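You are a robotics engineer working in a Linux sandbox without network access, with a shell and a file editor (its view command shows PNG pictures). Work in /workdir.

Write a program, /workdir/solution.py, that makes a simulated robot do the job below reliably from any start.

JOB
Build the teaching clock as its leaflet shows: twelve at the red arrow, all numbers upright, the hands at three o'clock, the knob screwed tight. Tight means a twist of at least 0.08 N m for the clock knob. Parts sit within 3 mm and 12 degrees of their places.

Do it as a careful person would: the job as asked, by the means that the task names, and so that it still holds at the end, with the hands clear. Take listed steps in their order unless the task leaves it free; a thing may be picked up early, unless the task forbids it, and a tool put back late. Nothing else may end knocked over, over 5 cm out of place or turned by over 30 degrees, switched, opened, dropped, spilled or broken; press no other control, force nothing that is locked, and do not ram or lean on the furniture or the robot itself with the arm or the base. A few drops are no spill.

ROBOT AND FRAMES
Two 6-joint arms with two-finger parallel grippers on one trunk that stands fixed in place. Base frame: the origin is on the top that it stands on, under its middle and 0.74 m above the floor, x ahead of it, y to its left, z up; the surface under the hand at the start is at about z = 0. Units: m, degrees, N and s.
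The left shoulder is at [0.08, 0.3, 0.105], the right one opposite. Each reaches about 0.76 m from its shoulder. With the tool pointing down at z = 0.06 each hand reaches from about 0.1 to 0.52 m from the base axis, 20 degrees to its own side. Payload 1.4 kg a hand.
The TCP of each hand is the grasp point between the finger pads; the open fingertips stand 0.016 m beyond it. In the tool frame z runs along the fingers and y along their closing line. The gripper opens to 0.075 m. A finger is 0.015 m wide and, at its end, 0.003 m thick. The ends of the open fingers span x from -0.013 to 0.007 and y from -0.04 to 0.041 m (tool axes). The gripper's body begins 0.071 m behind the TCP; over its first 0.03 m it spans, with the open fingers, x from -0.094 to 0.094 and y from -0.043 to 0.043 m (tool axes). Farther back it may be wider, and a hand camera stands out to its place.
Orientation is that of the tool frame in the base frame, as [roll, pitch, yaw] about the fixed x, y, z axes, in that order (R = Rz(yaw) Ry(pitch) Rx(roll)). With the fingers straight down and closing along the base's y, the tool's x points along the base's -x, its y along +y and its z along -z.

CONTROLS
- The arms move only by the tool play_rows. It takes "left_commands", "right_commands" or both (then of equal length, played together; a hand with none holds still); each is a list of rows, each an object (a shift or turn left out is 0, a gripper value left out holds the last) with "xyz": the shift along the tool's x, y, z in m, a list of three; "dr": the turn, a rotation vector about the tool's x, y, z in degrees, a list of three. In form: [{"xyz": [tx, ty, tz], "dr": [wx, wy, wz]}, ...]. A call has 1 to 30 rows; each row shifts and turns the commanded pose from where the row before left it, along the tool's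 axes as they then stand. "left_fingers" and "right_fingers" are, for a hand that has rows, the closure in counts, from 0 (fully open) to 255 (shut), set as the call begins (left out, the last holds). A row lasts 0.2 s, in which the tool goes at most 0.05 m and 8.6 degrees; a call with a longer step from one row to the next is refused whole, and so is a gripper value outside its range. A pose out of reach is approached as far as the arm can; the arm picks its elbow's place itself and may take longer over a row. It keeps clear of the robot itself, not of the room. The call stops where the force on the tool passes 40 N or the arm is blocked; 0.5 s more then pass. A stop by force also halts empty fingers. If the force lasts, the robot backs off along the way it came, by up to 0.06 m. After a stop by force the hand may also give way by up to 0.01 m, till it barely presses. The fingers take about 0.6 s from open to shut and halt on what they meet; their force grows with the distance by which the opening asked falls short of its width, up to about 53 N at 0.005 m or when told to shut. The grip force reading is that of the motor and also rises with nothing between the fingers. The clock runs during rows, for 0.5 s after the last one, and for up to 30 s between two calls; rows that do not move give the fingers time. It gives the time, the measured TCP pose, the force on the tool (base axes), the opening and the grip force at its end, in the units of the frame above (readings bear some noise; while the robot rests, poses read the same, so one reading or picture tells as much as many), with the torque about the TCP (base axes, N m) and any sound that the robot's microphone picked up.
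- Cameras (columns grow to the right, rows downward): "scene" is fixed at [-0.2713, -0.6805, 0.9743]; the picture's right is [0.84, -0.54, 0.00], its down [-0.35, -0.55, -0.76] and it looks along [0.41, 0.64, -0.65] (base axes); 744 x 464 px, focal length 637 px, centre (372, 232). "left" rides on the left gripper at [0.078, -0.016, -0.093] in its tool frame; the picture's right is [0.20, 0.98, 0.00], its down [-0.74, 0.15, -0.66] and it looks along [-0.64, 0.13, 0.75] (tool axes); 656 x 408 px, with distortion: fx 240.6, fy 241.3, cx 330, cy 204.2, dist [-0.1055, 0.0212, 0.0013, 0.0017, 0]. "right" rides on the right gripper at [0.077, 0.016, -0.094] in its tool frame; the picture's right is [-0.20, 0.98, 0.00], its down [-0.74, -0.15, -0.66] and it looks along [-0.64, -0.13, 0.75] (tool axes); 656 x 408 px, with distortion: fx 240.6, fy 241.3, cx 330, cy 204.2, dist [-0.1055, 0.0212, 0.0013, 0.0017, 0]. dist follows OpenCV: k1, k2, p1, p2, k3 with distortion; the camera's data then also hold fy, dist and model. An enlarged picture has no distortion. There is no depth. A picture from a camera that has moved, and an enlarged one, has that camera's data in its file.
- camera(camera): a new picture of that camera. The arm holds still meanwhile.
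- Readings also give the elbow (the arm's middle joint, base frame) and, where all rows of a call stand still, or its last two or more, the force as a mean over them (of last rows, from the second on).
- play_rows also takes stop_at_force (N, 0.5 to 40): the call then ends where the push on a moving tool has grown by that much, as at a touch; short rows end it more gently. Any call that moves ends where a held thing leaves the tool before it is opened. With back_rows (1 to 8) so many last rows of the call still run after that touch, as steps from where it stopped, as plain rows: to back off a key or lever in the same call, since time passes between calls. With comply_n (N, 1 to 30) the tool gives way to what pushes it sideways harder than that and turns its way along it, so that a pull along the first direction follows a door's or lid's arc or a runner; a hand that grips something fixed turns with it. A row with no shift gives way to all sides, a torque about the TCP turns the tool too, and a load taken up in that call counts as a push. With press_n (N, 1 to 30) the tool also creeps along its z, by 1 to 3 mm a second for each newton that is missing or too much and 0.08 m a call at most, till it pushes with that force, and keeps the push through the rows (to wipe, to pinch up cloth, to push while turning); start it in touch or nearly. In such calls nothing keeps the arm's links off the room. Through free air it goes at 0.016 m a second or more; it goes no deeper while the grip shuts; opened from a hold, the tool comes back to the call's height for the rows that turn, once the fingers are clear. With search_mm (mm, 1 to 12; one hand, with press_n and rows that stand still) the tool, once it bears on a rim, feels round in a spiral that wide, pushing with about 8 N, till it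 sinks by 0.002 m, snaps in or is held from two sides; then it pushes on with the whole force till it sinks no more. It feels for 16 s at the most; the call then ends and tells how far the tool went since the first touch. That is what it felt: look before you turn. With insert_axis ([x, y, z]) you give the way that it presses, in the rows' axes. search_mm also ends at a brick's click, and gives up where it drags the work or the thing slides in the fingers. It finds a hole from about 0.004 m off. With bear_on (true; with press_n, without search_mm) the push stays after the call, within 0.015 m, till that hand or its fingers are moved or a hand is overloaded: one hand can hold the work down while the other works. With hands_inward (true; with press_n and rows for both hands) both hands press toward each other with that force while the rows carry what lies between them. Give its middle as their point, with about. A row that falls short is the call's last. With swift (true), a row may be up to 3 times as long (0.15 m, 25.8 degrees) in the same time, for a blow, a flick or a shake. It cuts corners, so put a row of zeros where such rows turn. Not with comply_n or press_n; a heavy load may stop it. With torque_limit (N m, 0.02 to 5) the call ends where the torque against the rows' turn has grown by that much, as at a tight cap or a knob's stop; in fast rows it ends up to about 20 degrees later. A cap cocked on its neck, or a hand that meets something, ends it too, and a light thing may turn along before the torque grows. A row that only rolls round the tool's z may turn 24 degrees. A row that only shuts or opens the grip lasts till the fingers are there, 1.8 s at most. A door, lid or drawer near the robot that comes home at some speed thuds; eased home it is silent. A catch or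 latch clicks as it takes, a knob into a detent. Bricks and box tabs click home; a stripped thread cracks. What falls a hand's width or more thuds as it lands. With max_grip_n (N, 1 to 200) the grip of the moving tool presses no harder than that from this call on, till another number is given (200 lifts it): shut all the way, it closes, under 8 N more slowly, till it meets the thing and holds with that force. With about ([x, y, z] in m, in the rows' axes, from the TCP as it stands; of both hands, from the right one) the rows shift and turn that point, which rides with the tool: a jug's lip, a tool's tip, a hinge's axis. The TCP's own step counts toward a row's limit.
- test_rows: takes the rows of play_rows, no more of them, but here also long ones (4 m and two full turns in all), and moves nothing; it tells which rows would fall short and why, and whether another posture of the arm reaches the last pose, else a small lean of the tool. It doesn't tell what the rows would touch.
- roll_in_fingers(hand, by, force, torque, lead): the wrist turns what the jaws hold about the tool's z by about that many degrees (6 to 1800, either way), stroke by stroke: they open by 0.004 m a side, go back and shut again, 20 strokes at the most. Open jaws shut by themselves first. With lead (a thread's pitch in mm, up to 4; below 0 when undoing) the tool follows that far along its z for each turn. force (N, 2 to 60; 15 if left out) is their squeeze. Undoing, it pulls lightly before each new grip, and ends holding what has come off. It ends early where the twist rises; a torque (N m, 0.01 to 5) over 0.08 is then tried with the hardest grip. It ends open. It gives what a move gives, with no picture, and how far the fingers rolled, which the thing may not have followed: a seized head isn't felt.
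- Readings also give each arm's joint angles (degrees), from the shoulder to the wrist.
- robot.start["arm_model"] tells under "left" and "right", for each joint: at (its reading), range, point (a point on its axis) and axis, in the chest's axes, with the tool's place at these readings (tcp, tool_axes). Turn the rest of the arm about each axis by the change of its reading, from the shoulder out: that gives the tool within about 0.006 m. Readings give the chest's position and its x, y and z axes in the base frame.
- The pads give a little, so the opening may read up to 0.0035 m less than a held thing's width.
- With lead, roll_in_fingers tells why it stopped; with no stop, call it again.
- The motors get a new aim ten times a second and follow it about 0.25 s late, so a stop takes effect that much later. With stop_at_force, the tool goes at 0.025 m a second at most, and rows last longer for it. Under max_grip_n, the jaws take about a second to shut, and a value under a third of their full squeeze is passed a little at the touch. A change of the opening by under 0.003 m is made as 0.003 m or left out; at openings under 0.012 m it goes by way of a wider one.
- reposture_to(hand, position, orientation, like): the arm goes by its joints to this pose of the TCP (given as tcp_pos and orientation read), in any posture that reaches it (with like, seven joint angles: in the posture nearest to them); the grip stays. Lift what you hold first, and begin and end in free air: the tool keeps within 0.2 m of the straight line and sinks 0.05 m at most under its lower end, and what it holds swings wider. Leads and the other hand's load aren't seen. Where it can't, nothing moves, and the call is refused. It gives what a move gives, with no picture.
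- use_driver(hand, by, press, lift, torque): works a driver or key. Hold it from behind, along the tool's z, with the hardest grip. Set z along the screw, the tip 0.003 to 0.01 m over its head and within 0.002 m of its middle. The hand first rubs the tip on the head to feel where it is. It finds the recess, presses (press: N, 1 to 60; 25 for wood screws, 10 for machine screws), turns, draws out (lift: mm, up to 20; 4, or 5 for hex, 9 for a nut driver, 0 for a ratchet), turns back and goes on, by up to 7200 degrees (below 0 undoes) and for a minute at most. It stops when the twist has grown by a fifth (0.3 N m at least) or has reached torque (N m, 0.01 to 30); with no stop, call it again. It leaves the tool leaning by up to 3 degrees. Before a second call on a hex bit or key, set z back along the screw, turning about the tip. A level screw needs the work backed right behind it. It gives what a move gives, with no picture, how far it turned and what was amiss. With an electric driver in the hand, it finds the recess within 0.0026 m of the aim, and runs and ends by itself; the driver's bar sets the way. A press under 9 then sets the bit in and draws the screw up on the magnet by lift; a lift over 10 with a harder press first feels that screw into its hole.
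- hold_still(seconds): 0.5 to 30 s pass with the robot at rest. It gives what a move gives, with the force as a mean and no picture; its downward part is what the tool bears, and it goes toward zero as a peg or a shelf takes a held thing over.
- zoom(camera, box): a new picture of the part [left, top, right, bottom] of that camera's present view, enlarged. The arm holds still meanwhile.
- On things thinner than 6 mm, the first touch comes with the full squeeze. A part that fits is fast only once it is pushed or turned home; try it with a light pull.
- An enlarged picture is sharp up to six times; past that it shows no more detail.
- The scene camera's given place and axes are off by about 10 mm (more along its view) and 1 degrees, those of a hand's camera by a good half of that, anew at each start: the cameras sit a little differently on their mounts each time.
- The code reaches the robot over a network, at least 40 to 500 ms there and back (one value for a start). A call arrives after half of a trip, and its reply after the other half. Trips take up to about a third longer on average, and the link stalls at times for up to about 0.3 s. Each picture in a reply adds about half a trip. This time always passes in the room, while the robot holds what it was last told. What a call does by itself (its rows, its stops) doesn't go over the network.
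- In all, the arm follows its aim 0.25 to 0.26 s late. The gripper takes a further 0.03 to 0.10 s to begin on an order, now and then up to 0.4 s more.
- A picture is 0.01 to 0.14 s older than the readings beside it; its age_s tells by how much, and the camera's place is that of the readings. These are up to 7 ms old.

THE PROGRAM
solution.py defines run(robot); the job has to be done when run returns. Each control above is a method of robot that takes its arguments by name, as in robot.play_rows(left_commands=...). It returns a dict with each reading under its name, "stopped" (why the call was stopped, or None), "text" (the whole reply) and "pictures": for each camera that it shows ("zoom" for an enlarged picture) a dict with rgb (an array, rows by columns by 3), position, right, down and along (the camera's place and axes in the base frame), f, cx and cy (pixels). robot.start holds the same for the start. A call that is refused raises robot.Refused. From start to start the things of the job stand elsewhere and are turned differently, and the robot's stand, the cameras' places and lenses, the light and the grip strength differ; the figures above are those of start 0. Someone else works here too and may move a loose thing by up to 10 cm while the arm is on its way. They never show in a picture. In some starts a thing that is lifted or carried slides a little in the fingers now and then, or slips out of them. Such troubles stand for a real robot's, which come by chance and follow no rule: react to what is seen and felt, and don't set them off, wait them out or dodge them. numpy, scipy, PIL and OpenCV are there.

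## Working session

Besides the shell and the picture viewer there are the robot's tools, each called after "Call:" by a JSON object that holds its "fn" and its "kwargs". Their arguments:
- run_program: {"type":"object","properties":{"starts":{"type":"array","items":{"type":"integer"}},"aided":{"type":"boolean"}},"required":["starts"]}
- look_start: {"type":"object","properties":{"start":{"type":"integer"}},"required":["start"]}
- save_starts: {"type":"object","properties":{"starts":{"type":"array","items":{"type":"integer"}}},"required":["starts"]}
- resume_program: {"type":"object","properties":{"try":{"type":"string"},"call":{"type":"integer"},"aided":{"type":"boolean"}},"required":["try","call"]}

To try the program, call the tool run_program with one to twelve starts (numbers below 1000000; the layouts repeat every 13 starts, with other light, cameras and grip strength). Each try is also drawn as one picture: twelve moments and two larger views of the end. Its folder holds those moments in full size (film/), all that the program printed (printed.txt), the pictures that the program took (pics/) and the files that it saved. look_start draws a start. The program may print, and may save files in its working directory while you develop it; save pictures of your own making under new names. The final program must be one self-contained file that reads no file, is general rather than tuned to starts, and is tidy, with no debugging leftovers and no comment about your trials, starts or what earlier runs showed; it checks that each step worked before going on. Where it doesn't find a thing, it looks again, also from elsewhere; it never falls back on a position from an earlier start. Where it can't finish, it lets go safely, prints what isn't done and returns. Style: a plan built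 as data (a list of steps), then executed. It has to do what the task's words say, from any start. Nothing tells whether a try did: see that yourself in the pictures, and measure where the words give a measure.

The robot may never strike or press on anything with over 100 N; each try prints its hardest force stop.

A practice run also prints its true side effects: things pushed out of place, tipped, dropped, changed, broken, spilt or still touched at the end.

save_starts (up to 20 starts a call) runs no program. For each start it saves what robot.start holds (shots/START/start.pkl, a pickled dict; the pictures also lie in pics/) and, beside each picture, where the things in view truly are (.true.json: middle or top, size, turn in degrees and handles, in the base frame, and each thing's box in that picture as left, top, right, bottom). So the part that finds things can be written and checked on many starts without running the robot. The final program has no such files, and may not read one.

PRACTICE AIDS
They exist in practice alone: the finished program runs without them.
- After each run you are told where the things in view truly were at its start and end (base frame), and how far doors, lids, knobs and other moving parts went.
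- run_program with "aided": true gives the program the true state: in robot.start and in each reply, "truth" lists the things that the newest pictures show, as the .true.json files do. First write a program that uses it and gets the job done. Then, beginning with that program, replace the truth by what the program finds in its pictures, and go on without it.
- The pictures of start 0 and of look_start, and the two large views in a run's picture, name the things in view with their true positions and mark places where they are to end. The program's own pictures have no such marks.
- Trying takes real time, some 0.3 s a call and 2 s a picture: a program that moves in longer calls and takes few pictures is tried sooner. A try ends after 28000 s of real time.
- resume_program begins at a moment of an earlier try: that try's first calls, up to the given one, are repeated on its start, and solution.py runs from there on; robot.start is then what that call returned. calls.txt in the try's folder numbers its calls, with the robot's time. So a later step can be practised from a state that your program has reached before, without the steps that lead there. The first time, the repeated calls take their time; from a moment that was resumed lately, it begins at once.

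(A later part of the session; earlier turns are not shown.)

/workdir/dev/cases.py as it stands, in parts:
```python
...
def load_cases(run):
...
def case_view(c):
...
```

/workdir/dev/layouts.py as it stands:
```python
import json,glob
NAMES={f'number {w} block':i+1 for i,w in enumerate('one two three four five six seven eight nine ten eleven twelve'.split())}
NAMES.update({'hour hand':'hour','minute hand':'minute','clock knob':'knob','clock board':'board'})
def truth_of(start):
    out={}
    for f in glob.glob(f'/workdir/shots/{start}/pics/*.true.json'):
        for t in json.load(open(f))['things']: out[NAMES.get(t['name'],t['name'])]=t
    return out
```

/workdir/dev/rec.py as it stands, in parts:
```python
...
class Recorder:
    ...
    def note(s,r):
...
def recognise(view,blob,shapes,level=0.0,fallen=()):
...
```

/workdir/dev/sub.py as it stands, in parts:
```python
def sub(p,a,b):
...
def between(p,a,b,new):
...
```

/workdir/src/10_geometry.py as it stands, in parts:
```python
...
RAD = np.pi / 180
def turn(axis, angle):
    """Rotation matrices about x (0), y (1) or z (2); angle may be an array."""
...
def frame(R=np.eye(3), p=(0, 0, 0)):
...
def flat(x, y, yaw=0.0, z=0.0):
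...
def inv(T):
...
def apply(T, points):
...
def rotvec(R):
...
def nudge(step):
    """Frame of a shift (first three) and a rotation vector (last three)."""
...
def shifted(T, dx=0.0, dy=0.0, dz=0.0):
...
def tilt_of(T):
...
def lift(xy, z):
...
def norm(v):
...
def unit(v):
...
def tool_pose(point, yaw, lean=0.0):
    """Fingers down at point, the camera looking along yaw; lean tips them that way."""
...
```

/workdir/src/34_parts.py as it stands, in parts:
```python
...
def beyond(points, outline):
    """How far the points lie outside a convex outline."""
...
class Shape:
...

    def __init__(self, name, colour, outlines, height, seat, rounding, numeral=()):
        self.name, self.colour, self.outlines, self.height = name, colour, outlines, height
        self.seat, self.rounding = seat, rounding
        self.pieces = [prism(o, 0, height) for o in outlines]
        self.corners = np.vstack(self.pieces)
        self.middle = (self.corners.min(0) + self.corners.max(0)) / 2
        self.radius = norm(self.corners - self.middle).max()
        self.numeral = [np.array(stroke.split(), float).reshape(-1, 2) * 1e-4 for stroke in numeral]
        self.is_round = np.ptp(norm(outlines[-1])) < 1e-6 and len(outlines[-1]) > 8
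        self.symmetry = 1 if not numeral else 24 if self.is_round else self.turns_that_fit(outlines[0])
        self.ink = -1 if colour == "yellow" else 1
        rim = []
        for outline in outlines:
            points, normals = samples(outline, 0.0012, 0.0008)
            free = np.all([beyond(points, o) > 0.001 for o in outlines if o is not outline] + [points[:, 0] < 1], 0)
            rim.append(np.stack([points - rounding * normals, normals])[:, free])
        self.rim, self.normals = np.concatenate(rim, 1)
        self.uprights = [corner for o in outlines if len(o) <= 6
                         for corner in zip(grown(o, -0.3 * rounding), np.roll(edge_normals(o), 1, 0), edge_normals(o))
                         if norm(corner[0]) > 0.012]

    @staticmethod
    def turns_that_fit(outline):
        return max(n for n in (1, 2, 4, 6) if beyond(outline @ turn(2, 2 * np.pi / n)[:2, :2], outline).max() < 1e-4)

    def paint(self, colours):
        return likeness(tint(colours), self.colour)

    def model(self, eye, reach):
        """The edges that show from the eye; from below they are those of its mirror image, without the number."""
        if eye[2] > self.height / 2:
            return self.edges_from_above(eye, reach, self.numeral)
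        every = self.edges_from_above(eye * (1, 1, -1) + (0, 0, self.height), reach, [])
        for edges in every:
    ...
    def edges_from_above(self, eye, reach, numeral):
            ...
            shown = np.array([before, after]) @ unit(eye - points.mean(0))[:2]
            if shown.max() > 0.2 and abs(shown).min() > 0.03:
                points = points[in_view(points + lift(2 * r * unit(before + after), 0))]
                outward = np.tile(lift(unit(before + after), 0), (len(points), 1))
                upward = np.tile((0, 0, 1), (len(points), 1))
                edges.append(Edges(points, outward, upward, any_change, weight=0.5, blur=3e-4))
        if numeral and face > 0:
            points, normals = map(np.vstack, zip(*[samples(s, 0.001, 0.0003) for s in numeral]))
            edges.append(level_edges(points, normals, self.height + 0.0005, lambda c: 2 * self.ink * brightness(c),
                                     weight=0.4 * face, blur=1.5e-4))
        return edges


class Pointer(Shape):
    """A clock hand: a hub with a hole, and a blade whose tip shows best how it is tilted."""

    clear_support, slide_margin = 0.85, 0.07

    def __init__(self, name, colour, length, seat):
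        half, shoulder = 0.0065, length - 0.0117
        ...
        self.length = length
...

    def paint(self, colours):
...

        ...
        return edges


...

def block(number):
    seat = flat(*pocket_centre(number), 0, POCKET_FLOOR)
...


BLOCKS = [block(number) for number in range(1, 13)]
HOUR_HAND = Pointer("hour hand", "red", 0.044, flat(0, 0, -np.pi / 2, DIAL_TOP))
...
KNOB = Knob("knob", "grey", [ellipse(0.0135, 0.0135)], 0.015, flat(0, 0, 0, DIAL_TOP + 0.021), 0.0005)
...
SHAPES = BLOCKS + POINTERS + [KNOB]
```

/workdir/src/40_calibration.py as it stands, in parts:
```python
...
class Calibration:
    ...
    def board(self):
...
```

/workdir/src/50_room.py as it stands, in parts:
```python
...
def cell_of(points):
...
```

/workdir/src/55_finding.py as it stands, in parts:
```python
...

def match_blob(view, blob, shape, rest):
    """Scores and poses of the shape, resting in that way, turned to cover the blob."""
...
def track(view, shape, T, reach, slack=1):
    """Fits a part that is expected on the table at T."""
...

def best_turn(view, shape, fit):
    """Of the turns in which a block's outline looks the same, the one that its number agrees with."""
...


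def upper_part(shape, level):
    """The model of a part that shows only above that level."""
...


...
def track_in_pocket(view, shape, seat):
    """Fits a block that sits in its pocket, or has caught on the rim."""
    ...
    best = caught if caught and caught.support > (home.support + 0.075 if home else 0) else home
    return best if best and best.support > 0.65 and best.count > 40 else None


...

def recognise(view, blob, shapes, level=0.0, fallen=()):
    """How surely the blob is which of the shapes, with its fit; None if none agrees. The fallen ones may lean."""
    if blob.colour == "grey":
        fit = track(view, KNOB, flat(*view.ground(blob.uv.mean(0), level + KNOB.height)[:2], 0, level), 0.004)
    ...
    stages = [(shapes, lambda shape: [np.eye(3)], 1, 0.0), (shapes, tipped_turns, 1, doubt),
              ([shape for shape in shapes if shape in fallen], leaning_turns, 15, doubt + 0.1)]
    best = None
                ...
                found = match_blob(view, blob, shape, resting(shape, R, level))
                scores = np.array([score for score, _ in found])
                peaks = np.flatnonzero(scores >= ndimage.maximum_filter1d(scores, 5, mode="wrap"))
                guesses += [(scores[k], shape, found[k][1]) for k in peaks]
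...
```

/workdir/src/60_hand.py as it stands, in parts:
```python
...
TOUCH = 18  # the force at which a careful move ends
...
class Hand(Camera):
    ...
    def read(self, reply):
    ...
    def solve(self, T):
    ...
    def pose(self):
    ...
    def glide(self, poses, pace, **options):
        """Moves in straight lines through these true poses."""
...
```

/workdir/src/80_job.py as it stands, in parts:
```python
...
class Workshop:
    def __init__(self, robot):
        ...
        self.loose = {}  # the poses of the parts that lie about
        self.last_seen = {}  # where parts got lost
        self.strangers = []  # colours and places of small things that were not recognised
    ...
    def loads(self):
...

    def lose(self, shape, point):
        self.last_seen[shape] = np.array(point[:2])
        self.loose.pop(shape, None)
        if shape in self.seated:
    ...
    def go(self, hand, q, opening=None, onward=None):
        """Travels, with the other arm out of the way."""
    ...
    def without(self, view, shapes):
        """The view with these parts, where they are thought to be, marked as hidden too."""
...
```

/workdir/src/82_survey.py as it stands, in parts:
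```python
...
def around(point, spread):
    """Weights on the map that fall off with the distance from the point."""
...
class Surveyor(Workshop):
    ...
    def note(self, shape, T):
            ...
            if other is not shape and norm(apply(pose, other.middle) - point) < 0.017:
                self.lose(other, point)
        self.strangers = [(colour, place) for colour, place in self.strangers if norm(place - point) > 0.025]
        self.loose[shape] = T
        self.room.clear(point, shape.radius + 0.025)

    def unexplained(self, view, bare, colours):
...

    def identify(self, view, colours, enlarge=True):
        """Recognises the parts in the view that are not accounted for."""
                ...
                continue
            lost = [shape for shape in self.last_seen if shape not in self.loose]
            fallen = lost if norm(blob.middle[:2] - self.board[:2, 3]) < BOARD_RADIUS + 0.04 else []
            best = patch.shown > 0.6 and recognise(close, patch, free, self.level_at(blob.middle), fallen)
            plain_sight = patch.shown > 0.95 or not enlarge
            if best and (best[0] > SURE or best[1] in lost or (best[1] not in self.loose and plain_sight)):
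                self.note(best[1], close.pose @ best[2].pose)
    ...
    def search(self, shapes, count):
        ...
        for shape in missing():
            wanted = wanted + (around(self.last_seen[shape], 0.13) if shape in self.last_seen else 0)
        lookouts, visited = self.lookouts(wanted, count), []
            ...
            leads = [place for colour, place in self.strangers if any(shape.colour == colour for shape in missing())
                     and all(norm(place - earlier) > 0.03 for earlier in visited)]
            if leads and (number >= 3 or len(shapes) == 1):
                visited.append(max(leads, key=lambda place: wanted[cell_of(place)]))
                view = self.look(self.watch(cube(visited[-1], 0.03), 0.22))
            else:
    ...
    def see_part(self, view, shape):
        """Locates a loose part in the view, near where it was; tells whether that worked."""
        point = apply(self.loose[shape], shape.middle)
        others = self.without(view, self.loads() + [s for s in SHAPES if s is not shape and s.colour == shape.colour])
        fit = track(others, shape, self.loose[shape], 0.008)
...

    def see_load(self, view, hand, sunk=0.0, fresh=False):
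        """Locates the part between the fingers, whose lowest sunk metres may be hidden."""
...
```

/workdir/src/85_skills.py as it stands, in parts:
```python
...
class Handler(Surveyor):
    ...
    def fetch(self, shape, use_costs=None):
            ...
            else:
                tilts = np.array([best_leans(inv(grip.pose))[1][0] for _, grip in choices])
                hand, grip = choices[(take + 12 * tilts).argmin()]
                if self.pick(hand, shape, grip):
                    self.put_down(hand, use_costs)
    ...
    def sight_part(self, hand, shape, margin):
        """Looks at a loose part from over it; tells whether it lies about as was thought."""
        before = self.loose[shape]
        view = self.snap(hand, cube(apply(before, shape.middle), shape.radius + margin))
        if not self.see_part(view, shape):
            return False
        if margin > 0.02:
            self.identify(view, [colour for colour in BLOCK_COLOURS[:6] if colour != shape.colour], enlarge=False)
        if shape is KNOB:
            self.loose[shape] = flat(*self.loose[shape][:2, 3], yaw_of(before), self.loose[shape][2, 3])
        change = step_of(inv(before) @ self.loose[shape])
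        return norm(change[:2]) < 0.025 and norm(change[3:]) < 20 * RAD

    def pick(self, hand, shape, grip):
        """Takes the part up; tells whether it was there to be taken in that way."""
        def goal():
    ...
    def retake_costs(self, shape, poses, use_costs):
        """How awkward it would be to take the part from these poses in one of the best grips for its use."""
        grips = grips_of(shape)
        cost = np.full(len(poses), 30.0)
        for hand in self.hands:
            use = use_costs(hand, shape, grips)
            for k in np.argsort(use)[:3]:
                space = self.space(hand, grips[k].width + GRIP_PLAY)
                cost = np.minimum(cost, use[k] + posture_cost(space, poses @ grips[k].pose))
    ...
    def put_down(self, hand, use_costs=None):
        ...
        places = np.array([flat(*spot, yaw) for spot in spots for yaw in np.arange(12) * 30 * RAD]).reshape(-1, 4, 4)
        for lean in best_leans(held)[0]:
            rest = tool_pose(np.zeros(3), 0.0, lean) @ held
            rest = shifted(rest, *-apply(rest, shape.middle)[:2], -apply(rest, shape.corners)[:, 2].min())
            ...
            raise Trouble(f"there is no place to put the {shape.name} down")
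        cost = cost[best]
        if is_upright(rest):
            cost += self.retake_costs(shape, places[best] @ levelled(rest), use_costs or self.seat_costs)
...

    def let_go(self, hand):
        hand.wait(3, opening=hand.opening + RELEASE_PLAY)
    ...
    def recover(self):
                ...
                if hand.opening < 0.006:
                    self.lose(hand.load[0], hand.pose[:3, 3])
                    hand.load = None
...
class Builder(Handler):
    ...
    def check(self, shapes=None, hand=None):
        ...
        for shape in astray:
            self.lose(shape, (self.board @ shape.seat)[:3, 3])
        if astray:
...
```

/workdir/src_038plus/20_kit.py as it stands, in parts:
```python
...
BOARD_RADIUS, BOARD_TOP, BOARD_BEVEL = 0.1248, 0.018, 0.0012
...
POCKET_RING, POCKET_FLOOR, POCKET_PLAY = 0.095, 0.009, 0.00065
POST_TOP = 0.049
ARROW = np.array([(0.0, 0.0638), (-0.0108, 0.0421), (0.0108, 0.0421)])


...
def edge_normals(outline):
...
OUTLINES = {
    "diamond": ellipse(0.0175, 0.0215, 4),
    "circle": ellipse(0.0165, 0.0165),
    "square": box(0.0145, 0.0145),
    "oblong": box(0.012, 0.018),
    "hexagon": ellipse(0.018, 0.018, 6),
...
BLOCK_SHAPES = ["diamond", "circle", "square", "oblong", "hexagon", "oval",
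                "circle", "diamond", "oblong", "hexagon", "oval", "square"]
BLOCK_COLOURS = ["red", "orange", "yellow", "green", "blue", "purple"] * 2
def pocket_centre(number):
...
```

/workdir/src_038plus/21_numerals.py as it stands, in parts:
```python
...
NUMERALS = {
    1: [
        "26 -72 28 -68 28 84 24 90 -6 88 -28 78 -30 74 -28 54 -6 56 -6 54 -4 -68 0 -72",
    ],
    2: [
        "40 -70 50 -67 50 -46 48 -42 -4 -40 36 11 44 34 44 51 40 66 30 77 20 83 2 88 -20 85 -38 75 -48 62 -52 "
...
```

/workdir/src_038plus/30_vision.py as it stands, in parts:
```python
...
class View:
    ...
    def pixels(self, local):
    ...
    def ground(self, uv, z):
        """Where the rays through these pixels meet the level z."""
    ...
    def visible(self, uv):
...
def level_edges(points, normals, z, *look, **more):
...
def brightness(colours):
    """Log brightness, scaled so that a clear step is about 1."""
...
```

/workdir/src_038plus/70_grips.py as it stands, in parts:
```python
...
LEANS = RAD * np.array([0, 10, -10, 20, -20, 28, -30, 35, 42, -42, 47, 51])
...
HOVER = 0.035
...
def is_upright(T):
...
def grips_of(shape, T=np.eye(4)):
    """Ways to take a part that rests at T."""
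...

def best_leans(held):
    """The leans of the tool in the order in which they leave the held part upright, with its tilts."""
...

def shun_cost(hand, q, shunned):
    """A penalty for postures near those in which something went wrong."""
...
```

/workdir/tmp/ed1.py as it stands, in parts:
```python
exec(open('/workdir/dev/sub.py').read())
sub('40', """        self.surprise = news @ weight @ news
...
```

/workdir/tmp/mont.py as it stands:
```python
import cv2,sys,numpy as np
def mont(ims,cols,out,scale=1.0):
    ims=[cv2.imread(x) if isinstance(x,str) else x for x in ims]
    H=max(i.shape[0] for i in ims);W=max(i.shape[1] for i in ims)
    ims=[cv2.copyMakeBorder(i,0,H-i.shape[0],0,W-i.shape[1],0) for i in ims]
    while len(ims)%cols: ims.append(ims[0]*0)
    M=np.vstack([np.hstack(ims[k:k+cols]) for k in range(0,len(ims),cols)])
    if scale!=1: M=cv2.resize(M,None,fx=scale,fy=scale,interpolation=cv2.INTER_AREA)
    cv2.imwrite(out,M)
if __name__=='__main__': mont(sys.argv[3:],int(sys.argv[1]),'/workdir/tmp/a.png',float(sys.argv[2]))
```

View /workdir/tmp/a.png

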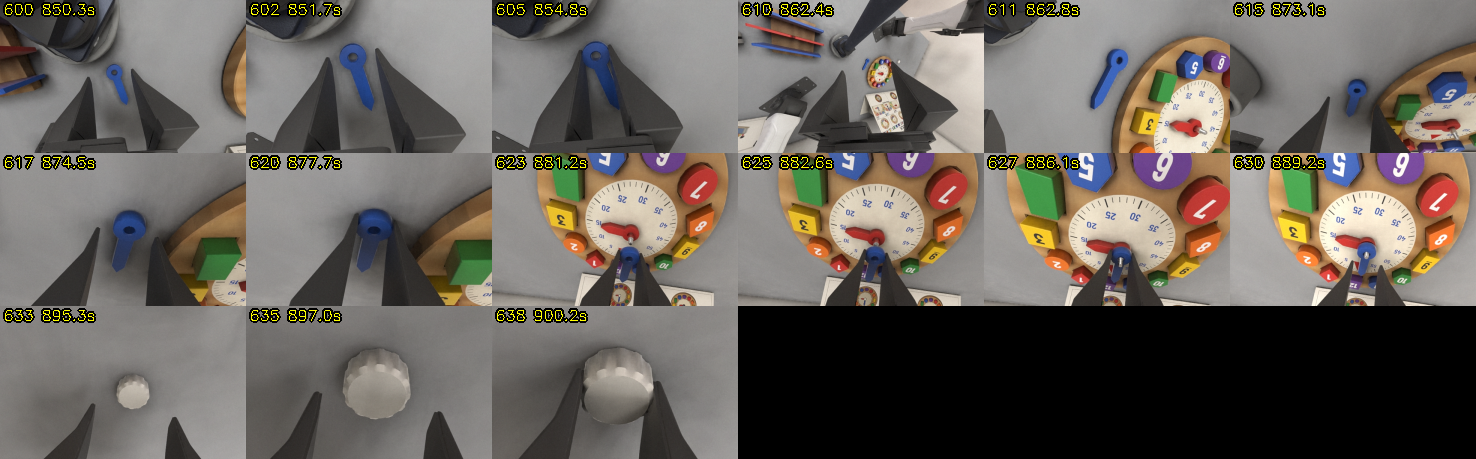

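```bash
cd /workdir && cat dev/cases.py && cat dev/sub.py && cat > tmp/ed2.py <<'EOF'
exec(open('/workdir/dev/sub.py').read())
sub('34', '''        self.symmetry = 1 if not numeral else 24 if self.is_round else self.turns_that_fit(outlines[0])
        self.ink = -1 if colour == "yellow" else 1
''', '''        self.faces = np.array([(0, 0, -1), (0, 0, 1)])  # that it can rest on
''')
sub('34', '''    def __init__(self, name, colour, outlines, height, seat, rounding, numeral=()):
''', '''    numeral, ink = (), 1

    def __init__(self, name, colour, outlines, height, seat, rounding):
''')
sub('34', '''        self.numeral = [np.array(stroke.split(), float).reshape(-1, 2) * 1e-4 for stroke in numeral]
''', '')
sub('34', '''    @staticmethod
    def turns_that_fit(outline):
        return max(n for n in (1, 2, 4, 6) if beyond(outline @ turn(2, 2 * np.pi / n)[:2, :2], outline).max() < 1e-4)

''', '')
sub('34', '''class Pointer(Shape):
''', '''class Block(Shape):
    """A block with a number on its top."""

    def __init__(self, number):
        outline, seat = OUTLINES[BLOCK_SHAPES[number - 1]], flat(*pocket_centre(number), 0, POCKET_FLOOR)
        super().__init__(f"block {number}", BLOCK_COLOURS[number - 1], [outline], 0.025, seat, 0.0006)
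        self.numeral = [np.array(stroke.split(), float).reshape(-1, 2) * 1e-4 for stroke in NUMERALS[number]]
        self.ink = -1 if self.colour == "yellow" else 1
        sides = edge_normals(outline) if len(outline) < 8 or self.is_round else np.array([(0, 1), (0, -1)])
        self.faces = np.vstack([self.faces, lift(sides, 0)])
        spins = [turn(2, spin * RAD) for spin in range(0, 360, 15)]
        spins = [R for R in spins if beyond(outline @ R[:2, :2], outline).max() < 1e-4]
        rolls = range(0, 360, 90 if abs(np.ptp(outline[:, 0]) - self.height) < 0.002 else 180)
        turns = frame([turn(1, roll * RAD) @ R for roll in rolls for R in spins])
        self.lookalikes = frame(p=self.middle) @ turns @ frame(p=-self.middle)  # poses that fill the same outline
        pitch, half = 0.0005, 21
        printed = np.zeros((2 * half + 1, 2 * half + 1), np.uint8)
        cv2.fillPoly(printed, [np.int32(16 * (stroke / pitch + half)) for stroke in self.numeral], 1, shift=4)
        grid = (np.stack(np.indices(printed.shape)[::-1], -1) - half) * pitch
        on_top = beyond(grid, outline) < -0.002
        self.label = lift(grid[on_top], self.height), cv2.GaussianBlur(np.float32(printed), (0, 0), 1.0)[on_top]


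class Pointer(Shape):
''')
between('34', 'def block(number):', 'BLOCKS = ', '')
sub('34', 'BLOCKS = [block(number)', 'BLOCKS = [Block(number)')
between('55', 'def best_turn(', 'def upper_part(', '''def legibility(view, block, pose):
    """Above 0 if the number is seen where that pose puts it, below 0 if it is not, and 0 if it would not show."""
    points, printed = block.label
    uv = view.pixels(apply(pose, points))
    shown = view.visible(uv)
    if shown.mean() < 0.6 or unit(inv(pose)[:3, 3] - (0, 0, block.height))[2] < 0.2:
        return 0.0
    light, printed = block.ink * brightness(view.read(uv[shown])), printed[shown]
    return np.cov(light, printed)[0, 1] / ((light.std() + 0.02) * (printed.std() + 0.02)) - 0.4


def best_turn(view, shape, fit, slack):
    """Of the poses in which a block fills the same outline, the one that its number agrees with."""
    if shape not in BLOCKS:
        return fit
    poses = fit.pose @ shape.lookalikes
    best = np.argmax([legibility(view, shape, pose) for pose in poses])
    return track(view, shape, view.pose @ poses[best], 0.002, slack) if best else fit


''')
EOF
python tmp/ed2.py; sed -n '/^class Shape/,/def paint/p' src/34_parts.py; tail -12 src/34_parts.py
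```

```text
BYNAME={s.name:s for s in SHAPES}
def load_cases(run):
    d=sorted(glob.glob(f'/workdir/runs/{run}*'))[0]; files=sorted(glob.glob(d+'/pics/*_zoom.png'),key=lambda f:int(os.path.basename(f).split('_')[0]))
    cs=pickle.load(open(d+'/cases.pkl','rb'))
    for c in cs: c['file']=files[c['zoom']]; c['run']=d; c['shape']=BYNAME.get(c.get('shape'))
    return cs
def case_view(c):
    j=json.load(open(c['file'][:-4]+'.json')); j['rgb']=cv2.imread(c['file'])[...,::-1]
    v=View(j,c['balance']); v.pose=c['pose']; v.hidden=cv2.imdecode(c['hidden'],0); return v
MM=np.array([1000,1000,1000,1/RAD,1/RAD,1/RAD])
def crop(im,v,T,shape,size=320,pad=1.5):
    uv=v.pixels(apply(T,shape.middle)); r=int(pad*shape.radius*v.f/apply(T,shape.middle)[2]); k=im.shape[1]/v.size[0]
    return cv2.resize(cv2.getRectSubPix(im,(int(2*r*k),int(2*r*k)),tuple(map(float,uv*k))),(size,size),interpolation=cv2.INTER_AREA)
def sub(p,a,b):
    import glob
    p=glob.glob(f'/workdir/src/{p}*.py')[0] if '/' not in p else p
    s=open(p).read(); assert s.count(a)>=1,(p,a); open(p,'w').write(s.replace(a,b))
def between(p,a,b,new):
    import glob
    p=glob.glob(f'/workdir/src/{p}*.py')[0] if '/' not in p else p
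    s=open(p).read(); i=s.index(a); j=s.index(b,i+1) if b else len(s); open(p,'w').write(s[:i]+new+s[j:])
class Shape:
    """A kind of part: upright convex prisms on z = 0, with a colour and a seat on the board."""

    clear_support = 0.75  # from this on, a held part is where it was in the fingers
    slide_margin = 0.15  # by this much another place in the fingers has to fit better

    numeral, ink = (), 1

    def __init__(self, name, colour, outlines, height, seat, rounding):
        self.name, self.colour, self.outlines, self.height = name, colour, outlines, height
        self.seat, self.rounding = seat, rounding
        self.pieces = [prism(o, 0, height) for o in outlines]
        self.corners = np.vstack(self.pieces)
        self.middle = (self.corners.min(0) + self.corners.max(0)) / 2
        self.radius = norm(self.corners - self.middle).max()
        self.is_round = np.ptp(norm(outlines[-1])) < 1e-6 and len(outlines[-1]) > 8
        self.faces = np.array([(0, 0, -1), (0, 0, 1)])  # that it can rest on
        rim = []
        for outline in outlines:
            points, normals = samples(outline, 0.0012, 0.0008)
            free = np.all([beyond(points, o) > 0.001 for o in outlines if o is not outline] + [points[:, 0] < 1], 0)
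            rim.append(np.stack([points - rounding * normals, normals])[:, free])
        self.rim, self.normals = np.concatenate(rim, 1)
        self.uprights = [corner for o in outlines if len(o) <= 6
                         for corner in zip(grown(o, -0.3 * rounding), np.roll(edge_normals(o), 1, 0), edge_normals(o))
                         if norm(corner[0]) > 0.012]

    def paint(self, colours):
            return [Edges(*outline, lambda c: 2 * brightness(c), lambda a, b: is_plain(a))]
        near = around[around @ unit(eye)[:2] > -0.2]
        return [Edges(*outline, any_change, lambda a, b: is_plain(a), blur=2.5e-4),
                level_edges(top * near, near, self.height, lambda c: 3 * brightness(c), weight=0.5, blur=1.5e-4)]


BLOCKS = [Block(number) for number in range(1, 13)]
HOUR_HAND = Pointer("hour hand", "red", 0.044, flat(0, 0, -np.pi / 2, DIAL_TOP))
MINUTE_HAND = Pointer("minute hand", "blue", 0.065, flat(0, 0, 0, DIAL_TOP + 0.01))
KNOB = Knob("knob", "grey", [ellipse(0.0135, 0.0135)], 0.015, flat(0, 0, 0, DIAL_TOP + 0.021), 0.0005)
POINTERS = [HOUR_HAND, MINUTE_HAND]
SHAPES = BLOCKS + POINTERS + [KNOB]
```

```bash
cd /workdir && cat > tmp/leg1.py <<'EOF'
exec(open('/workdir/dev/lib.py').read())
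rows=[]
for run in sys.argv[2:]:
    for c in load_cases(run):
        s=c['shape']
        if s not in BLOCKS or c['kind'] not in ('part','seated'): continue
        v=case_view(c)
        if c['kind']=='part':
            f=track(v,s,c['T'],0.008)
            if not f or f.support<0.5: continue
            g=best_turn(v,s,f,1)
            if not g: continue
        else:
            f=g=track_in_pocket(v,s,c['board']@s.seat)
            if not f: continue
        L=np.array([legibility(v,s,p) for p in g.pose@s.lookalikes])
        ang=np.array([norm(rotvec(p[:3,:3])) for p in s.lookalikes])
        eye=unit(inv(g.pose)[:3,3]-(0,0,s.height))[2]
        # the number laid on a blank side
        blank=[]
        for n in s.faces[2:][::max(1,(len(s.faces)-2)//8)]:
            d=(s.outlines[0]@n[:2]).max(); R=turn(2,np.arctan2(n[1],n[0]))@turn(1,np.pi/2)
            for sp in (0,1,2,3):
                P=frame(R@turn(2,sp*np.pi/2),n*(d-s.height)+(0,0,s.height/2)); x=legibility(v,s,g.pose@P)
                if x and c['kind']=='part' and len(s.outlines[0])==4: blank.append(x)
        rows.append((run,c['n'],c['kind'],s.name,f.support,g.support,g is not f,round(norm(rotvec((inv(f.pose)@g.pose)[:3,:3]))/RAD),L[0],L[ang>0.6].max(),eye,max(blank,default=np.nan)))
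pickle.dump(rows,open(sys.argv[1],'wb'))
EOF
export OMP_NUM_THREADS=1 OPENBLAS_NUM_THREADS=1
python tmp/leg1.py tmp/l1.pkl 037_start52 037_start53 037_start55 037_start57 037_start59 037_start61 040_start72 & python tmp/leg1.py tmp/l2.pkl 038_start54 038_start56 038_start58 038_start59 038_start60 038_start62 038_start63 038_start64; wait
python - <<'EOF'
import pickle,numpy as np
np.set_printoptions(precision=2,suppress=True)
R=pickle.load(open('tmp/l1.pkl','rb'))+pickle.load(open('tmp/l2.pkl','rb'))
for kind in('part','seated'):
    r=[x for x in R if x[2]==kind]; L=np.array([x[8] for x in r]); M=np.array([x[8]-x[9] for x in r]); B=np.array([x[11] for x in r])
    print(kind,len(r),'leg',np.percentile(L[L!=0],[0,1,5,25,50,100]),'zero',(L==0).sum(),'margin',np.percentile(M[L>0],[0,1,5,25,50]),'blank',np.nanpercentile(B,[50,95,99,100]) if kind=='part' else '')
for x in R:
    if x[6] or x[8]<0.3 or x[8]-x[9]<0.05: print([round(float(y),2) if isinstance(y,(float,np.floating)) else y for y in x])
EOF
```

```text
part 635 leg [0.09 0.23 0.3  0.39 0.43 0.52] zero 44 margin [0.02 0.12 0.18 0.25 0.33] blank [-0.31 -0.21 -0.18 -0.14]
seated 354 leg [-0.38  0.29  0.35  0.41  0.46  0.51] zero 7 margin [0.04 0.15 0.18 0.24 0.37] blank 
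['037_start52', 222, 'part', 'block 7', 0.95, 0.95, False, 0, 0.0, 0.0, 0.54, nan]
['037_start52', 226, 'part', 'block 7', 0.97, 0.97, False, 0, 0.0, 0.0, 0.54, nan]
['037_start52', 231, 'part', 'block 7', 0.83, 0.99, True, 100, 0.38, 0.0, 0.9, nan]
['037_start52', 475, 'seated', 'block 3', 0.82, 0.82, False, 0, 0.0, 0.0, 0.86, nan]
['037_start52', 475, 'seated', 'block 6', 0.9, 0.9, False, 0, 0.0, 0.0, 0.9, nan]
['037_start53', 144, 'part', 'block 3', 1.0, 1.0, False, 0, 0.26, 0.0, 0.94, nan]
['037_start53', 338, 'seated', 'block 9', 0.84, 0.84, False, 0, 0.0, 0.0, 0.95, nan]
['037_start57', 281, 'part', 'block 11', 0.98, 0.98, False, 0, 0.25, 0.0, 0.45, nan]
['037_start59', 205, 'part', 'block 3', 0.98, 0.98, False, 0, 0.0, 0.0, 0.71, -0.35]
['037_start59', 208, 'part', 'block 3', 0.98, 0.98, False, 0, 0.0, 0.0, 0.66, -0.36]
['037_start59', 637, 'part', 'block 11', 1.0, 1.0, False, 0, 0.27, 0.0, 0.93, nan]
['037_start59', 684, 'part', 'block 11', 0.99, 0.99, False, 0, 0.28, 0.0, 0.93, nan]
['037_start59', 730, 'part', 'block 11', 1.0, 1.0, False, 0, 0.27, 0.0, 0.93, nan]
['037_start59', 776, 'part', 'block 11', 1.0, 1.0, False, 0, 0.3, 0.0, 0.93, nan]
['037_start59', 822, 'part', 'block 11', 0.99, 0.99, False, 0, 0.3, 0.0, 0.93, nan]
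['037_start59', 868, 'part', 'block 11', 1.0, 1.0, False, 0, 0.28, 0.0, 0.93, nan]
['037_start59', 914, 'part', 'block 11', 1.0, 1.0, False, 0, 0.28, 0.0, 0.92, nan]
['037_start59', 1317, 'seated', 'block 9', 0.91, 0.91, False, 0, 0.0, 0.0, 0.96, nan]
['037_start59', 1325, 'part', 'block 11', 1.0, 1.0, False, 0, 0.29, 0.0, 0.93, nan]
['037_start59', 1371, 'part', 'block 11', 1.0, 1.0, False, 0, 0.29, 0.0, 0.93, nan]
['037_start59', 1417, 'part', 'block 11', 1.0, 1.0, False, 0, 0.27, 0.0, 0.93, nan]
['037_start59', 1463, 'part', 'block 11', 1.0, 1.0, False, 0, 0.29, 0.0, 0.93, nan]
['037_start59', 1510, 'part', 'block 11', 1.0, 1.0, False, 0, 0.28, 0.0, 0.93, nan]
['037_start59', 1558, 'part', 'block 11', 1.0, 1.0, False, 0, 0.29, 0.0, 0.93, nan]
['037_start59', 1605, 'part', 'block 11', 1.0, 1.0, False, 0, 0.28, 0.0, 0.93, nan]
['037_start59', 1651, 'part', 'block 11', 1.0, 1.0, False, 0, 0.27, 0.0, 0.92, nan]
['037_start61', 106, 'part', 'block 2', 0.89, 0.98, True, 24, 0.38, 0.19, 0.52, nan]
['037_start61', 117, 'part', 'block 2', 0.98, 0.98, False, 0, 0.28, 0.08, 0.4, nan]
['037_start61', 120, 'part', 'block 2', 1.0, 1.0, True, 0, 0.21, 0.01, 0.28, nan]
['037_start61', 289, 'part', 'block 8', 0.99, 0.99, False, 0, 0.0, 0.0, 0.55, -0.33]
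['037_start61', 291, 'part', 'block 8', 0.99, 0.99, False, 0, 0.0, 0.0, 0.49, -0.34]
['037_start61', 350, 'part', 'block 9', 0.89, 0.89, False, 0, 0.0, 0.0, 0.37, -0.45]
['037_start61', 354, 'part', 'block 9', 0.91, 0.91, False, 0, 0.0, 0.0, 0.39, -0.42]
['037_start61', 357, 'part', 'block 9', 0.88, 0.89, True, 180, 0.38, 0.13, 0.52, -0.37]
['037_start61', 361, 'part', 'block 9', 0.9, 0.9, False, 0, 0.0, 0.0, 0.48, -0.47]
['037_start61', 365, 'part', 'block 9', 0.97, 0.97, False, 0, 0.0, 0.0, 0.63, -0.47]
['037_start61', 369, 'part', 'block 9', 0.83, 0.83, False, 0, 0.0, 0.0, 0.57, nan]
['037_start61', 376, 'part', 'block 9', 0.81, 0.81, False, 0, 0.0, 0.0, 0.6, -0.44]
['037_start61', 384, 'part', 'block 9', 0.86, 0.96, True, 180, 0.26, 0.04, 0.28, -0.26]
['037_start61', 387, 'part', 'block 9', 0.96, 0.96, False, 0, 0.24, 0.03, 0.28, -0.25]
['037_start61', 389, 'part', 'block 9', 0.55, 0.55, False, 0, 0.0, 0.0, 0.18, -0.26]
['037_start61', 393, 'part', 'block 9', 0.94, 0.95, True, 90, 0.42, 0.13, 0.9, -0.41]
['037_start61', 397, 'part', 'block 9', 1.0, 0.98, True, 90, 0.41, 0.12, 0.8, -0.4]
['037_start61', 401, 'part', 'block 9', 1.0, 0.96, True, 91, 0.39, 0.11, 0.75, -0.42]
['037_start61', 405, 'part', 'block 9', 1.0, 0.98, True, 90, 0.23, 0.02, 0.33, -0.35]
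['037_start61', 408, 'part', 'block 9', 1.0, 1.0, True, 90, 0.25, 0.04, 0.35, -0.38]
['037_start61', 410, 'part', 'block 9', 0.94, 0.98, True, 90, 0.16, 0.0, 0.27, -0.27]
['040_start72', 121, 'part', 'block 3', 0.98, 0.98, False, 0, 0.0, 0.0, 0.7, -0.3]
['040_start72', 185, 'part', 'block 4', 0.94, 0.94, False, 0, 0.0, 0.0, -0.19, -0.27]
['040_start72', 188, 'part', 'block 4', 0.94, 0.94, False, 0, 0.0, 0.0, -0.19, -0.27]
['040_start72', 191, 'part', 'block 4', 0.91, 0.91, False, 0, 0.0, 0.0, -0.21, -0.26]
['040_start72', 194, 'part', 'block 4', 0.7, 0.7, False, 0, 0.0, 0.0, -0.21, -0.31]
['040_start72', 197, 'part', 'block 4', 0.93, 0.93, False, 0, 0.0, 0.0, -0.21, -0.31]
['040_start72', 200, 'part', 'block 4', 0.92, 0.92, False, 0, 0.0, 0.0, -0.2, -0.28]
['040_start72', 203, 'part', 'block 4', 0.95, 0.95, False, 0, 0.0, 0.0, -0.2, -0.26]
['040_start72', 206, 'part', 'block 4', 0.96, 0.96, False, 0, 0.0, 0.0, -0.2, -0.25]
['040_start72', 209, 'part', 'block 4', 0.91, 0.91, False, 0, 0.0, 0.0, -0.21, -0.28]
['040_start72', 212, 'part', 'block 4', 0.92, 0.92, False, 0, 0.0, 0.0, -0.21, -0.24]
['040_start72', 215, 'part', 'block 4', 0.94, 0.94, False, 0, 0.0, 0.0, -0.21, -0.27]
['040_start72', 218, 'part', 'block 4', 0.99, 0.99, False, 0, 0.0, 0.0, -0.21, -0.26]
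['040_start72', 220, 'part', 'block 4', 0.78, 0.78, False, 0, 0.0, 0.0, -0.21, -0.31]
['040_start72', 224, 'part', 'block 4', 0.84, 1.0, True, 180, 0.0, 0.0, -0.95, -0.34]
['040_start72', 227, 'part', 'block 4', 0.84, 0.66, True, 90, 0.0, 0.0, -0.4, -0.35]
['040_start72', 230, 'part', 'block 4', 0.84, 0.99, True, 180, 0.0, 0.0, -0.95, -0.36]
['040_start72', 233, 'part', 'block 4', 0.85, 0.7, True, 90, 0.0, 0.0, -0.4, -0.35]
['040_start72', 235, 'part', 'block 4', 0.52, 0.33, True, 90, 0.0, 0.0, -0.34, -0.3]
['040_start72', 247, 'part', 'block 4', 0.86, 1.0, True, 180, 0.0, 0.0, -0.86, -0.25]
['040_start72', 249, 'part', 'block 4', 0.84, 1.0, True, 180, 0.0, 0.0, -0.85, -0.34]
['040_start72', 317, 'part', 'block 4', 0.85, 0.78, True, 90, 0.0, 0.0, 0.09, -0.19]
['040_start72', 319, 'part', 'block 4', 0.83, 0.86, True, 90, 0.0, 0.0, 0.04, -0.32]
['040_start72', 335, 'seated', 'block 4', 0.74, 0.74, False, 0, -0.28, 0.0, 0.83, nan]
['040_start72', 359, 'part', 'block 6', 1.0, 1.0, False, 0, 0.0, 0.0, 0.49, nan]
['040_start72', 577, 'seated', 'block 4', 0.77, 0.77, False, 0, -0.38, 0.0, 0.87, nan]
['040_start72', 577, 'seated', 'block 8', 0.9, 0.9, False, 0, 0.0, 0.0, 0.97, nan]
['038_start54', 105, 'part', 'block 2', 0.98, 0.98, False, 0, 0.29, 0.13, 0.32, nan]
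['038_start56', 74, 'part', 'block 1', 0.96, 0.96, False, 0, 0.29, 0.0, 0.39, -0.27]
['038_start56', 108, 'part', 'block 2', 1.0, 1.0, False, 0, 0.3, 0.11, 0.95, nan]
['038_start56', 110, 'part', 'block 2', 0.93, 0.93, False, 0, 0.23, 0.05, 0.94, nan]
['038_start56', 151, 'part', 'block 3', 0.94, 0.94, False, 0, 0.0, 0.0, 0.69, -0.37]
['038_start56', 155, 'part', 'block 3', 0.89, 0.89, False, 0, 0.0, 0.0, 0.68, -0.43]
['038_start56', 158, 'part', 'block 3', 0.84, 0.99, True, 90, 0.31, 0.0, 0.38, -0.26]
['038_start56', 163, 'part', 'block 3', 0.98, 0.98, False, 0, 0.23, 0.0, 0.3, -0.19]
['038_start56', 253, 'part', 'block 6', 0.89, 0.89, False, 0, 0.2, 0.17, 0.4, nan]
['038_start56', 257, 'part', 'block 6', 0.86, 0.86, False, 0, 0.34, 0.32, 0.4, nan]
['038_start56', 278, 'part', 'block 6', 0.9, 0.9, False, 0, 0.09, 0.0, 0.23, nan]
['038_start56', 329, 'part', 'block 8', 0.99, 0.92, True, 180, 0.44, 0.26, 0.33, -0.27]
['038_start56', 331, 'part', 'block 8', 0.98, 0.92, True, 180, 0.32, 0.07, 0.26, -0.31]
['038_start58', 281, 'seated', 'block 9', 1.0, 1.0, False, 0, 0.3, 0.08, 0.59, nan]
['038_start58', 295, 'part', 'block 10', 0.84, 0.84, False, 0, 0.0, 0.0, 0.66, nan]
['038_start58', 299, 'part', 'block 10', 0.9, 0.9, False, 0, 0.0, 0.0, 0.65, nan]
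['038_start59', 89, 'seated', 'block 1', 0.97, 0.97, False, 0, 0.28, 0.06, 0.76, nan]
['038_start59', 113, 'part', 'block 3', 0.97, 0.97, False, 0, 0.0, 0.0, 0.71, -0.36]
['038_start59', 115, 'part', 'block 3', 1.0, 1.0, False, 0, 0.0, 0.0, 0.67, -0.36]
['038_start60', 373, 'seated', 'block 10', 0.95, 0.95, False, 0, 0.0, 0.0, 0.92, nan]
['038_start62', 211, 'part', 'block 7', 0.82, 0.99, True, 109, 0.43, 0.0, 0.84, nan]
['038_start62', 237, 'part', 'block 8', 0.96, 0.96, False, 0, 0.0, 0.0, 0.72, -0.25]
['038_start62', 326, 'seated', 'block 12', 0.72, 0.72, False, 0, 0.16, 0.12, 0.67, nan]
['038_start64', 92, 'part', 'block 2', 0.81, 1.0, True, 32, 0.41, 0.26, 0.96, nan]
['038_start64', 94, 'part', 'block 2', 0.82, 0.97, True, 16, 0.31, 0.2, 0.95, nan]
['038_start64', 332, 'part', 'block 11', 1.0, 1.0, False, 0, 0.25, 0.0, 0.9, nan]
['038_start64', 366, 'seated', 'block 11', 0.9, 0.9, False, 0, 0.0, 0.0, 0.91, nan]
```

```bash
cd /workdir && cat > tmp/ed3.py <<'EOF'
exec(open('/workdir/dev/sub.py').read())
sub('34', "turns = frame([turn(1, roll * RAD) @ R for roll in rolls for R in spins])", "turns = frame([[turn(1, roll * RAD) @ R for R in spins] for roll in rolls])")
sub('34', "self.label = lift(grid[on_top], self.height), cv2", "self.label = lift(grid[on_top], self.height + INK_RELIEF), cv2")
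sub('34', "level_edges(points, normals, self.height + 0.0005, lambda c: 2 * self.ink * brightness(c),", "level_edges(points, normals, self.height + INK_RELIEF, lambda c: 2 * self.ink * brightness(c),")
sub('20', "POST_TOP = 0.049\n", "POST_TOP = 0.049\nINK_RELIEF = 0.0005\n")
sub('34', '''stands''' if 0 else '''fits better''' if 0 else '''has to fit better

    numeral''', '''has to fit better
    numeral''')
between('55', 'def best_turn(', 'def upper_part(', '''def best_turn(view, shape, fit, slack):
    """Of the poses in which a block fills the same outline, the one that its number agrees with."""
    if shape not in BLOCKS:
        return fit
    poses = fit.pose @ shape.lookalikes
    marks = [max(legibility(view, shape, pose) for pose in spins) for spins in poses]
    face = np.argmax(marks)
    fits = [fit if face == spin == 0 else track(view, shape, view.pose @ pose, 0.002, slack)
            for spin, pose in enumerate(poses[face]) if spin == 0 or marks[face] > 0]
    return max(filter(None, fits), key=lambda found: found.support, default=None)


''')
sub('55', '''    return best if best and best.support > 0.65 and best.count > 40 else None
''', '''    found = best and best.support > 0.65 and best.count > 40 and legibility(view, shape, best.pose) > -0.1
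    return best if found else None
''')
sub('55', '''def match_blob(''', '''def settled(shape, T):
    """The pose into which a part topples that is let go at T on the table."""
    normals, corners = shape.faces @ T[:3, :3].T, apply(T, shape.corners)
    x, y, z = normals[normals[:, 2].argmin()]
    pivot = frame(p=corners[corners[:, 2].argmin()])
    T = pivot @ nudge(np.arccos(min(-z, 1)) * unit(np.array([0, 0, 0, -y, x, 0]))) @ inv(pivot) @ T
    return shifted(T, dz=-apply(T, shape.corners)[:, 2].min())


def match_blob(''')
# recognition keeps to what was known of a lost part
sub('55', '''def recognise(view, blob, shapes, level=0.0, fallen=()):
    """How surely the blob is which of the shapes, with its fit; None if none agrees. The fallen ones may lean."""
''', '''def recognise(view, blob, shapes, level, lost, may_lean):
    """How surely the blob is which of the shapes, with its fit, or None; lost holds the last known poses."""
''')
sub('55', '''([shape for shape in shapes if shape in fallen], leaning_turns''', '''([shape for shape in shapes if shape in lost and may_lean], leaning_turns''')
sub('55', '''                scores = np.array([score for score, _ in found])
''', '''                before = lost[shape][:3, 2] * (shape in BLOCKS) if shape in lost else np.zeros(3)
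                scores = np.array([score + 0.04 * T[:3, 2] @ before for score, T in found])
''')
sub('80', '''self.last_seen = {}  # where parts got lost''', '''self.lost = {}  # the last known poses of parts that got lost''')
sub('80', '''    def lose(self, shape, point):
        self.last_seen[shape] = np.array(point[:2])
''', '''    def lose(self, shape, T):
        self.lost[shape] = T
''')
sub('82', '''                self.lose(other, point)
''', '''                self.lose(other, pose)
''')
sub('82', '''        self.loose[shape] = T
''', '''        self.loose[shape] = T
        self.lost.pop(shape, None)
''')
between('82', '''            lost = [shape for shape in self.last_seen''', '''            plain_sight =''', '''            best = self.name_patch(close, patch, free) if patch.shown > 0.6 else None
''')
sub('82', "best[1] in lost or", "best[1] in self.lost or")
sub('82', '''    def identify(self''', '''    def name_patch(self, view, patch, shapes):
        """Recognises a patch on the table or the board; a lost part there may lie on either, or lean."""
        places = [patch.middle]
        if any(shape in self.lost for shape in shapes):
            places.append(view.ground(patch.uv.mean(0), patch.middle[2] + BOARD_TOP))
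        near_board = norm(np.array(places)[:, :2] - self.board[:2, 3]).min() < BOARD_RADIUS + 0.04
        found = [recognise(view, patch, shapes, level, self.lost, near_board) for level in set(map(self.level_at, places))]
        return max(filter(None, found), key=lambda named: named[0], default=None)

    def identify(self''')
sub('82', "(around(self.last_seen[shape], 0.13) if shape in self.last_seen else 0)", "(around(self.lost[shape][:3, 3], 0.13) if shape in self.lost else 0)")
sub('82', '''                     and all(norm(place - earlier) > 0.03 for earlier in visited)]
            if leads and (number >= 3 or len(shapes) == 1):
''', '''                     and all(norm(place - earlier) > 0.03 for earlier in visited)
                     and (number >= 3 or wanted[cell_of(place)] > 0.2)]
            if leads:
''')
between('82', '''        point = apply(self.loose[shape], shape.middle)
        others = self.without(view, self.loads()''', '''    def see_load(''', '''        before = self.loose[shape]
        others = self.without(view, self.loads() + [s for s in SHAPES if s is not shape and s.colour == shape.colour])
        for slack in (1, 10) if tilt_of(before) > 5 * RAD else (1,):
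            fit = track(others, shape, before, 0.008, slack)
            fit = fit and best_turn(others, shape, fit, slack)
            if fit and fit.support > (0.6 if shape is KNOB else 0.8):
                self.note(shape, view.pose @ fit.pose)
                return True
        self.lose(shape, before)
        self.identify(view, [shape.colour], enlarge=False)
        return shape in self.loose

''')
# righting
between('70', 'def best_leans(', 'def shun_cost(', '''def lean_costs(shape, held):
    """How far from upright the held part ends if it is let go with each lean of the tool, and how much it topples."""
    down = -(tool_pose(np.zeros(3), 0.0, LEANS) @ held)[:, 2, :3] @ shape.faces.T
    topple = np.arccos(np.minimum(down.max(1), 1))
    return 12 * (np.arccos(-shape.faces[down.argmax(1), 2]) + topple * (1 + (topple / (33 * RAD)) ** 4))


def righting_costs(hand, shape, grips):
    """How badly each grip suits setting the part down upright."""
    return np.array([lean_costs(shape, inv(grip.pose)).min() for grip in grips])


''')
sub('85', '''                tilts = np.array([best_leans(inv(grip.pose))[1][0] for _, grip in choices])
                hand, grip = choices[(take + 12 * tilts).argmin()]
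''', '''                use = np.concatenate([righting_costs(hand, shape, grips) for hand in self.hands])
                hand, grip = choices[(take + use).argmin()]
''')
sub('85', "return norm(change[:2]) < 0.025 and norm(change[3:]) < 20 * RAD", "return norm(change[:3]) < 0.025 and norm(change[3:]) < 20 * RAD")
sub('85', '''        grips = grips_of(shape)
        cost = np.full(len(poses), 30.0)
        for hand in self.hands:
            use = use_costs(hand, shape, grips)
            for k in np.argsort(use)[:3]:
''', '''        grips = grips_of(shape, poses[0])
        cost = np.full(len(poses), 60.0)
        for hand in self.hands:
            use = use_costs(hand, shape, grips)
            for k in np.argsort(use + [grip.cost for grip in grips] * (use_costs is righting_costs))[:5]:
''' if 0 else '''        grips = grips_of(shape, poses[0])
        cost = np.full(len(poses), 60.0)
        for hand in self.hands:
            use = use_costs(hand, shape, grips)
            for k in np.argsort(use)[:3]:
''')
sub('85', "        for lean in best_leans(held)[0]:\n", "        for lean in LEANS[np.argsort(lean_costs(shape, held))]:\n")
between('85', '''        cost = cost[best]
        if is_upright(rest):''', '''    def let_go(''', '''        final = settled(shape, rest)
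        use_costs = (use_costs or self.seat_costs) if is_upright(final) else righting_costs
        place = places[best[(cost[best] + self.retake_costs(shape, places[best] @ final, use_costs)).argmin()]]
        goal = shifted(place @ rest @ inv(held), dz=0.001)
        self.go(hand, hand.solve(shifted(goal, dz=HOVER)), onward=hand.solve(goal))
        hand.glide([goal], 0.15, stop_at_force=TOUCH)
        self.let_go(hand)
        self.note(shape, place @ final)

''')
sub('85', "self.lose(hand.load[0], hand.pose[:3, 3])", "self.lose(hand.load[0], hand.pose @ hand.load[1])")
sub('85', "self.lose(shape, (self.board @ shape.seat)[:3, 3])", "self.lose(shape, self.board @ shape.seat)")
EOF
python tmp/ed3.py; grep -n "last_seen\|best_leans\|\.symmetry\|self.loose\[shape\] =\|loose.setdefault" src/*.py
```

```text
src/82_survey.py:123:        self.loose[shape] = T
src/85_skills.py:121:            self.loose[shape] = flat(*self.loose[shape][:2, 3], yaw_of(before), self.loose[shape][2, 3])
src/85_skills.py:261:        self.loose.setdefault(shape, before)
src/85_skills.py:269:        self.loose[shape] = shifted(self.loose[shape], *(PUSH_LENGTH - PUSH_GAP + 0.004) * stroke.direction)
```

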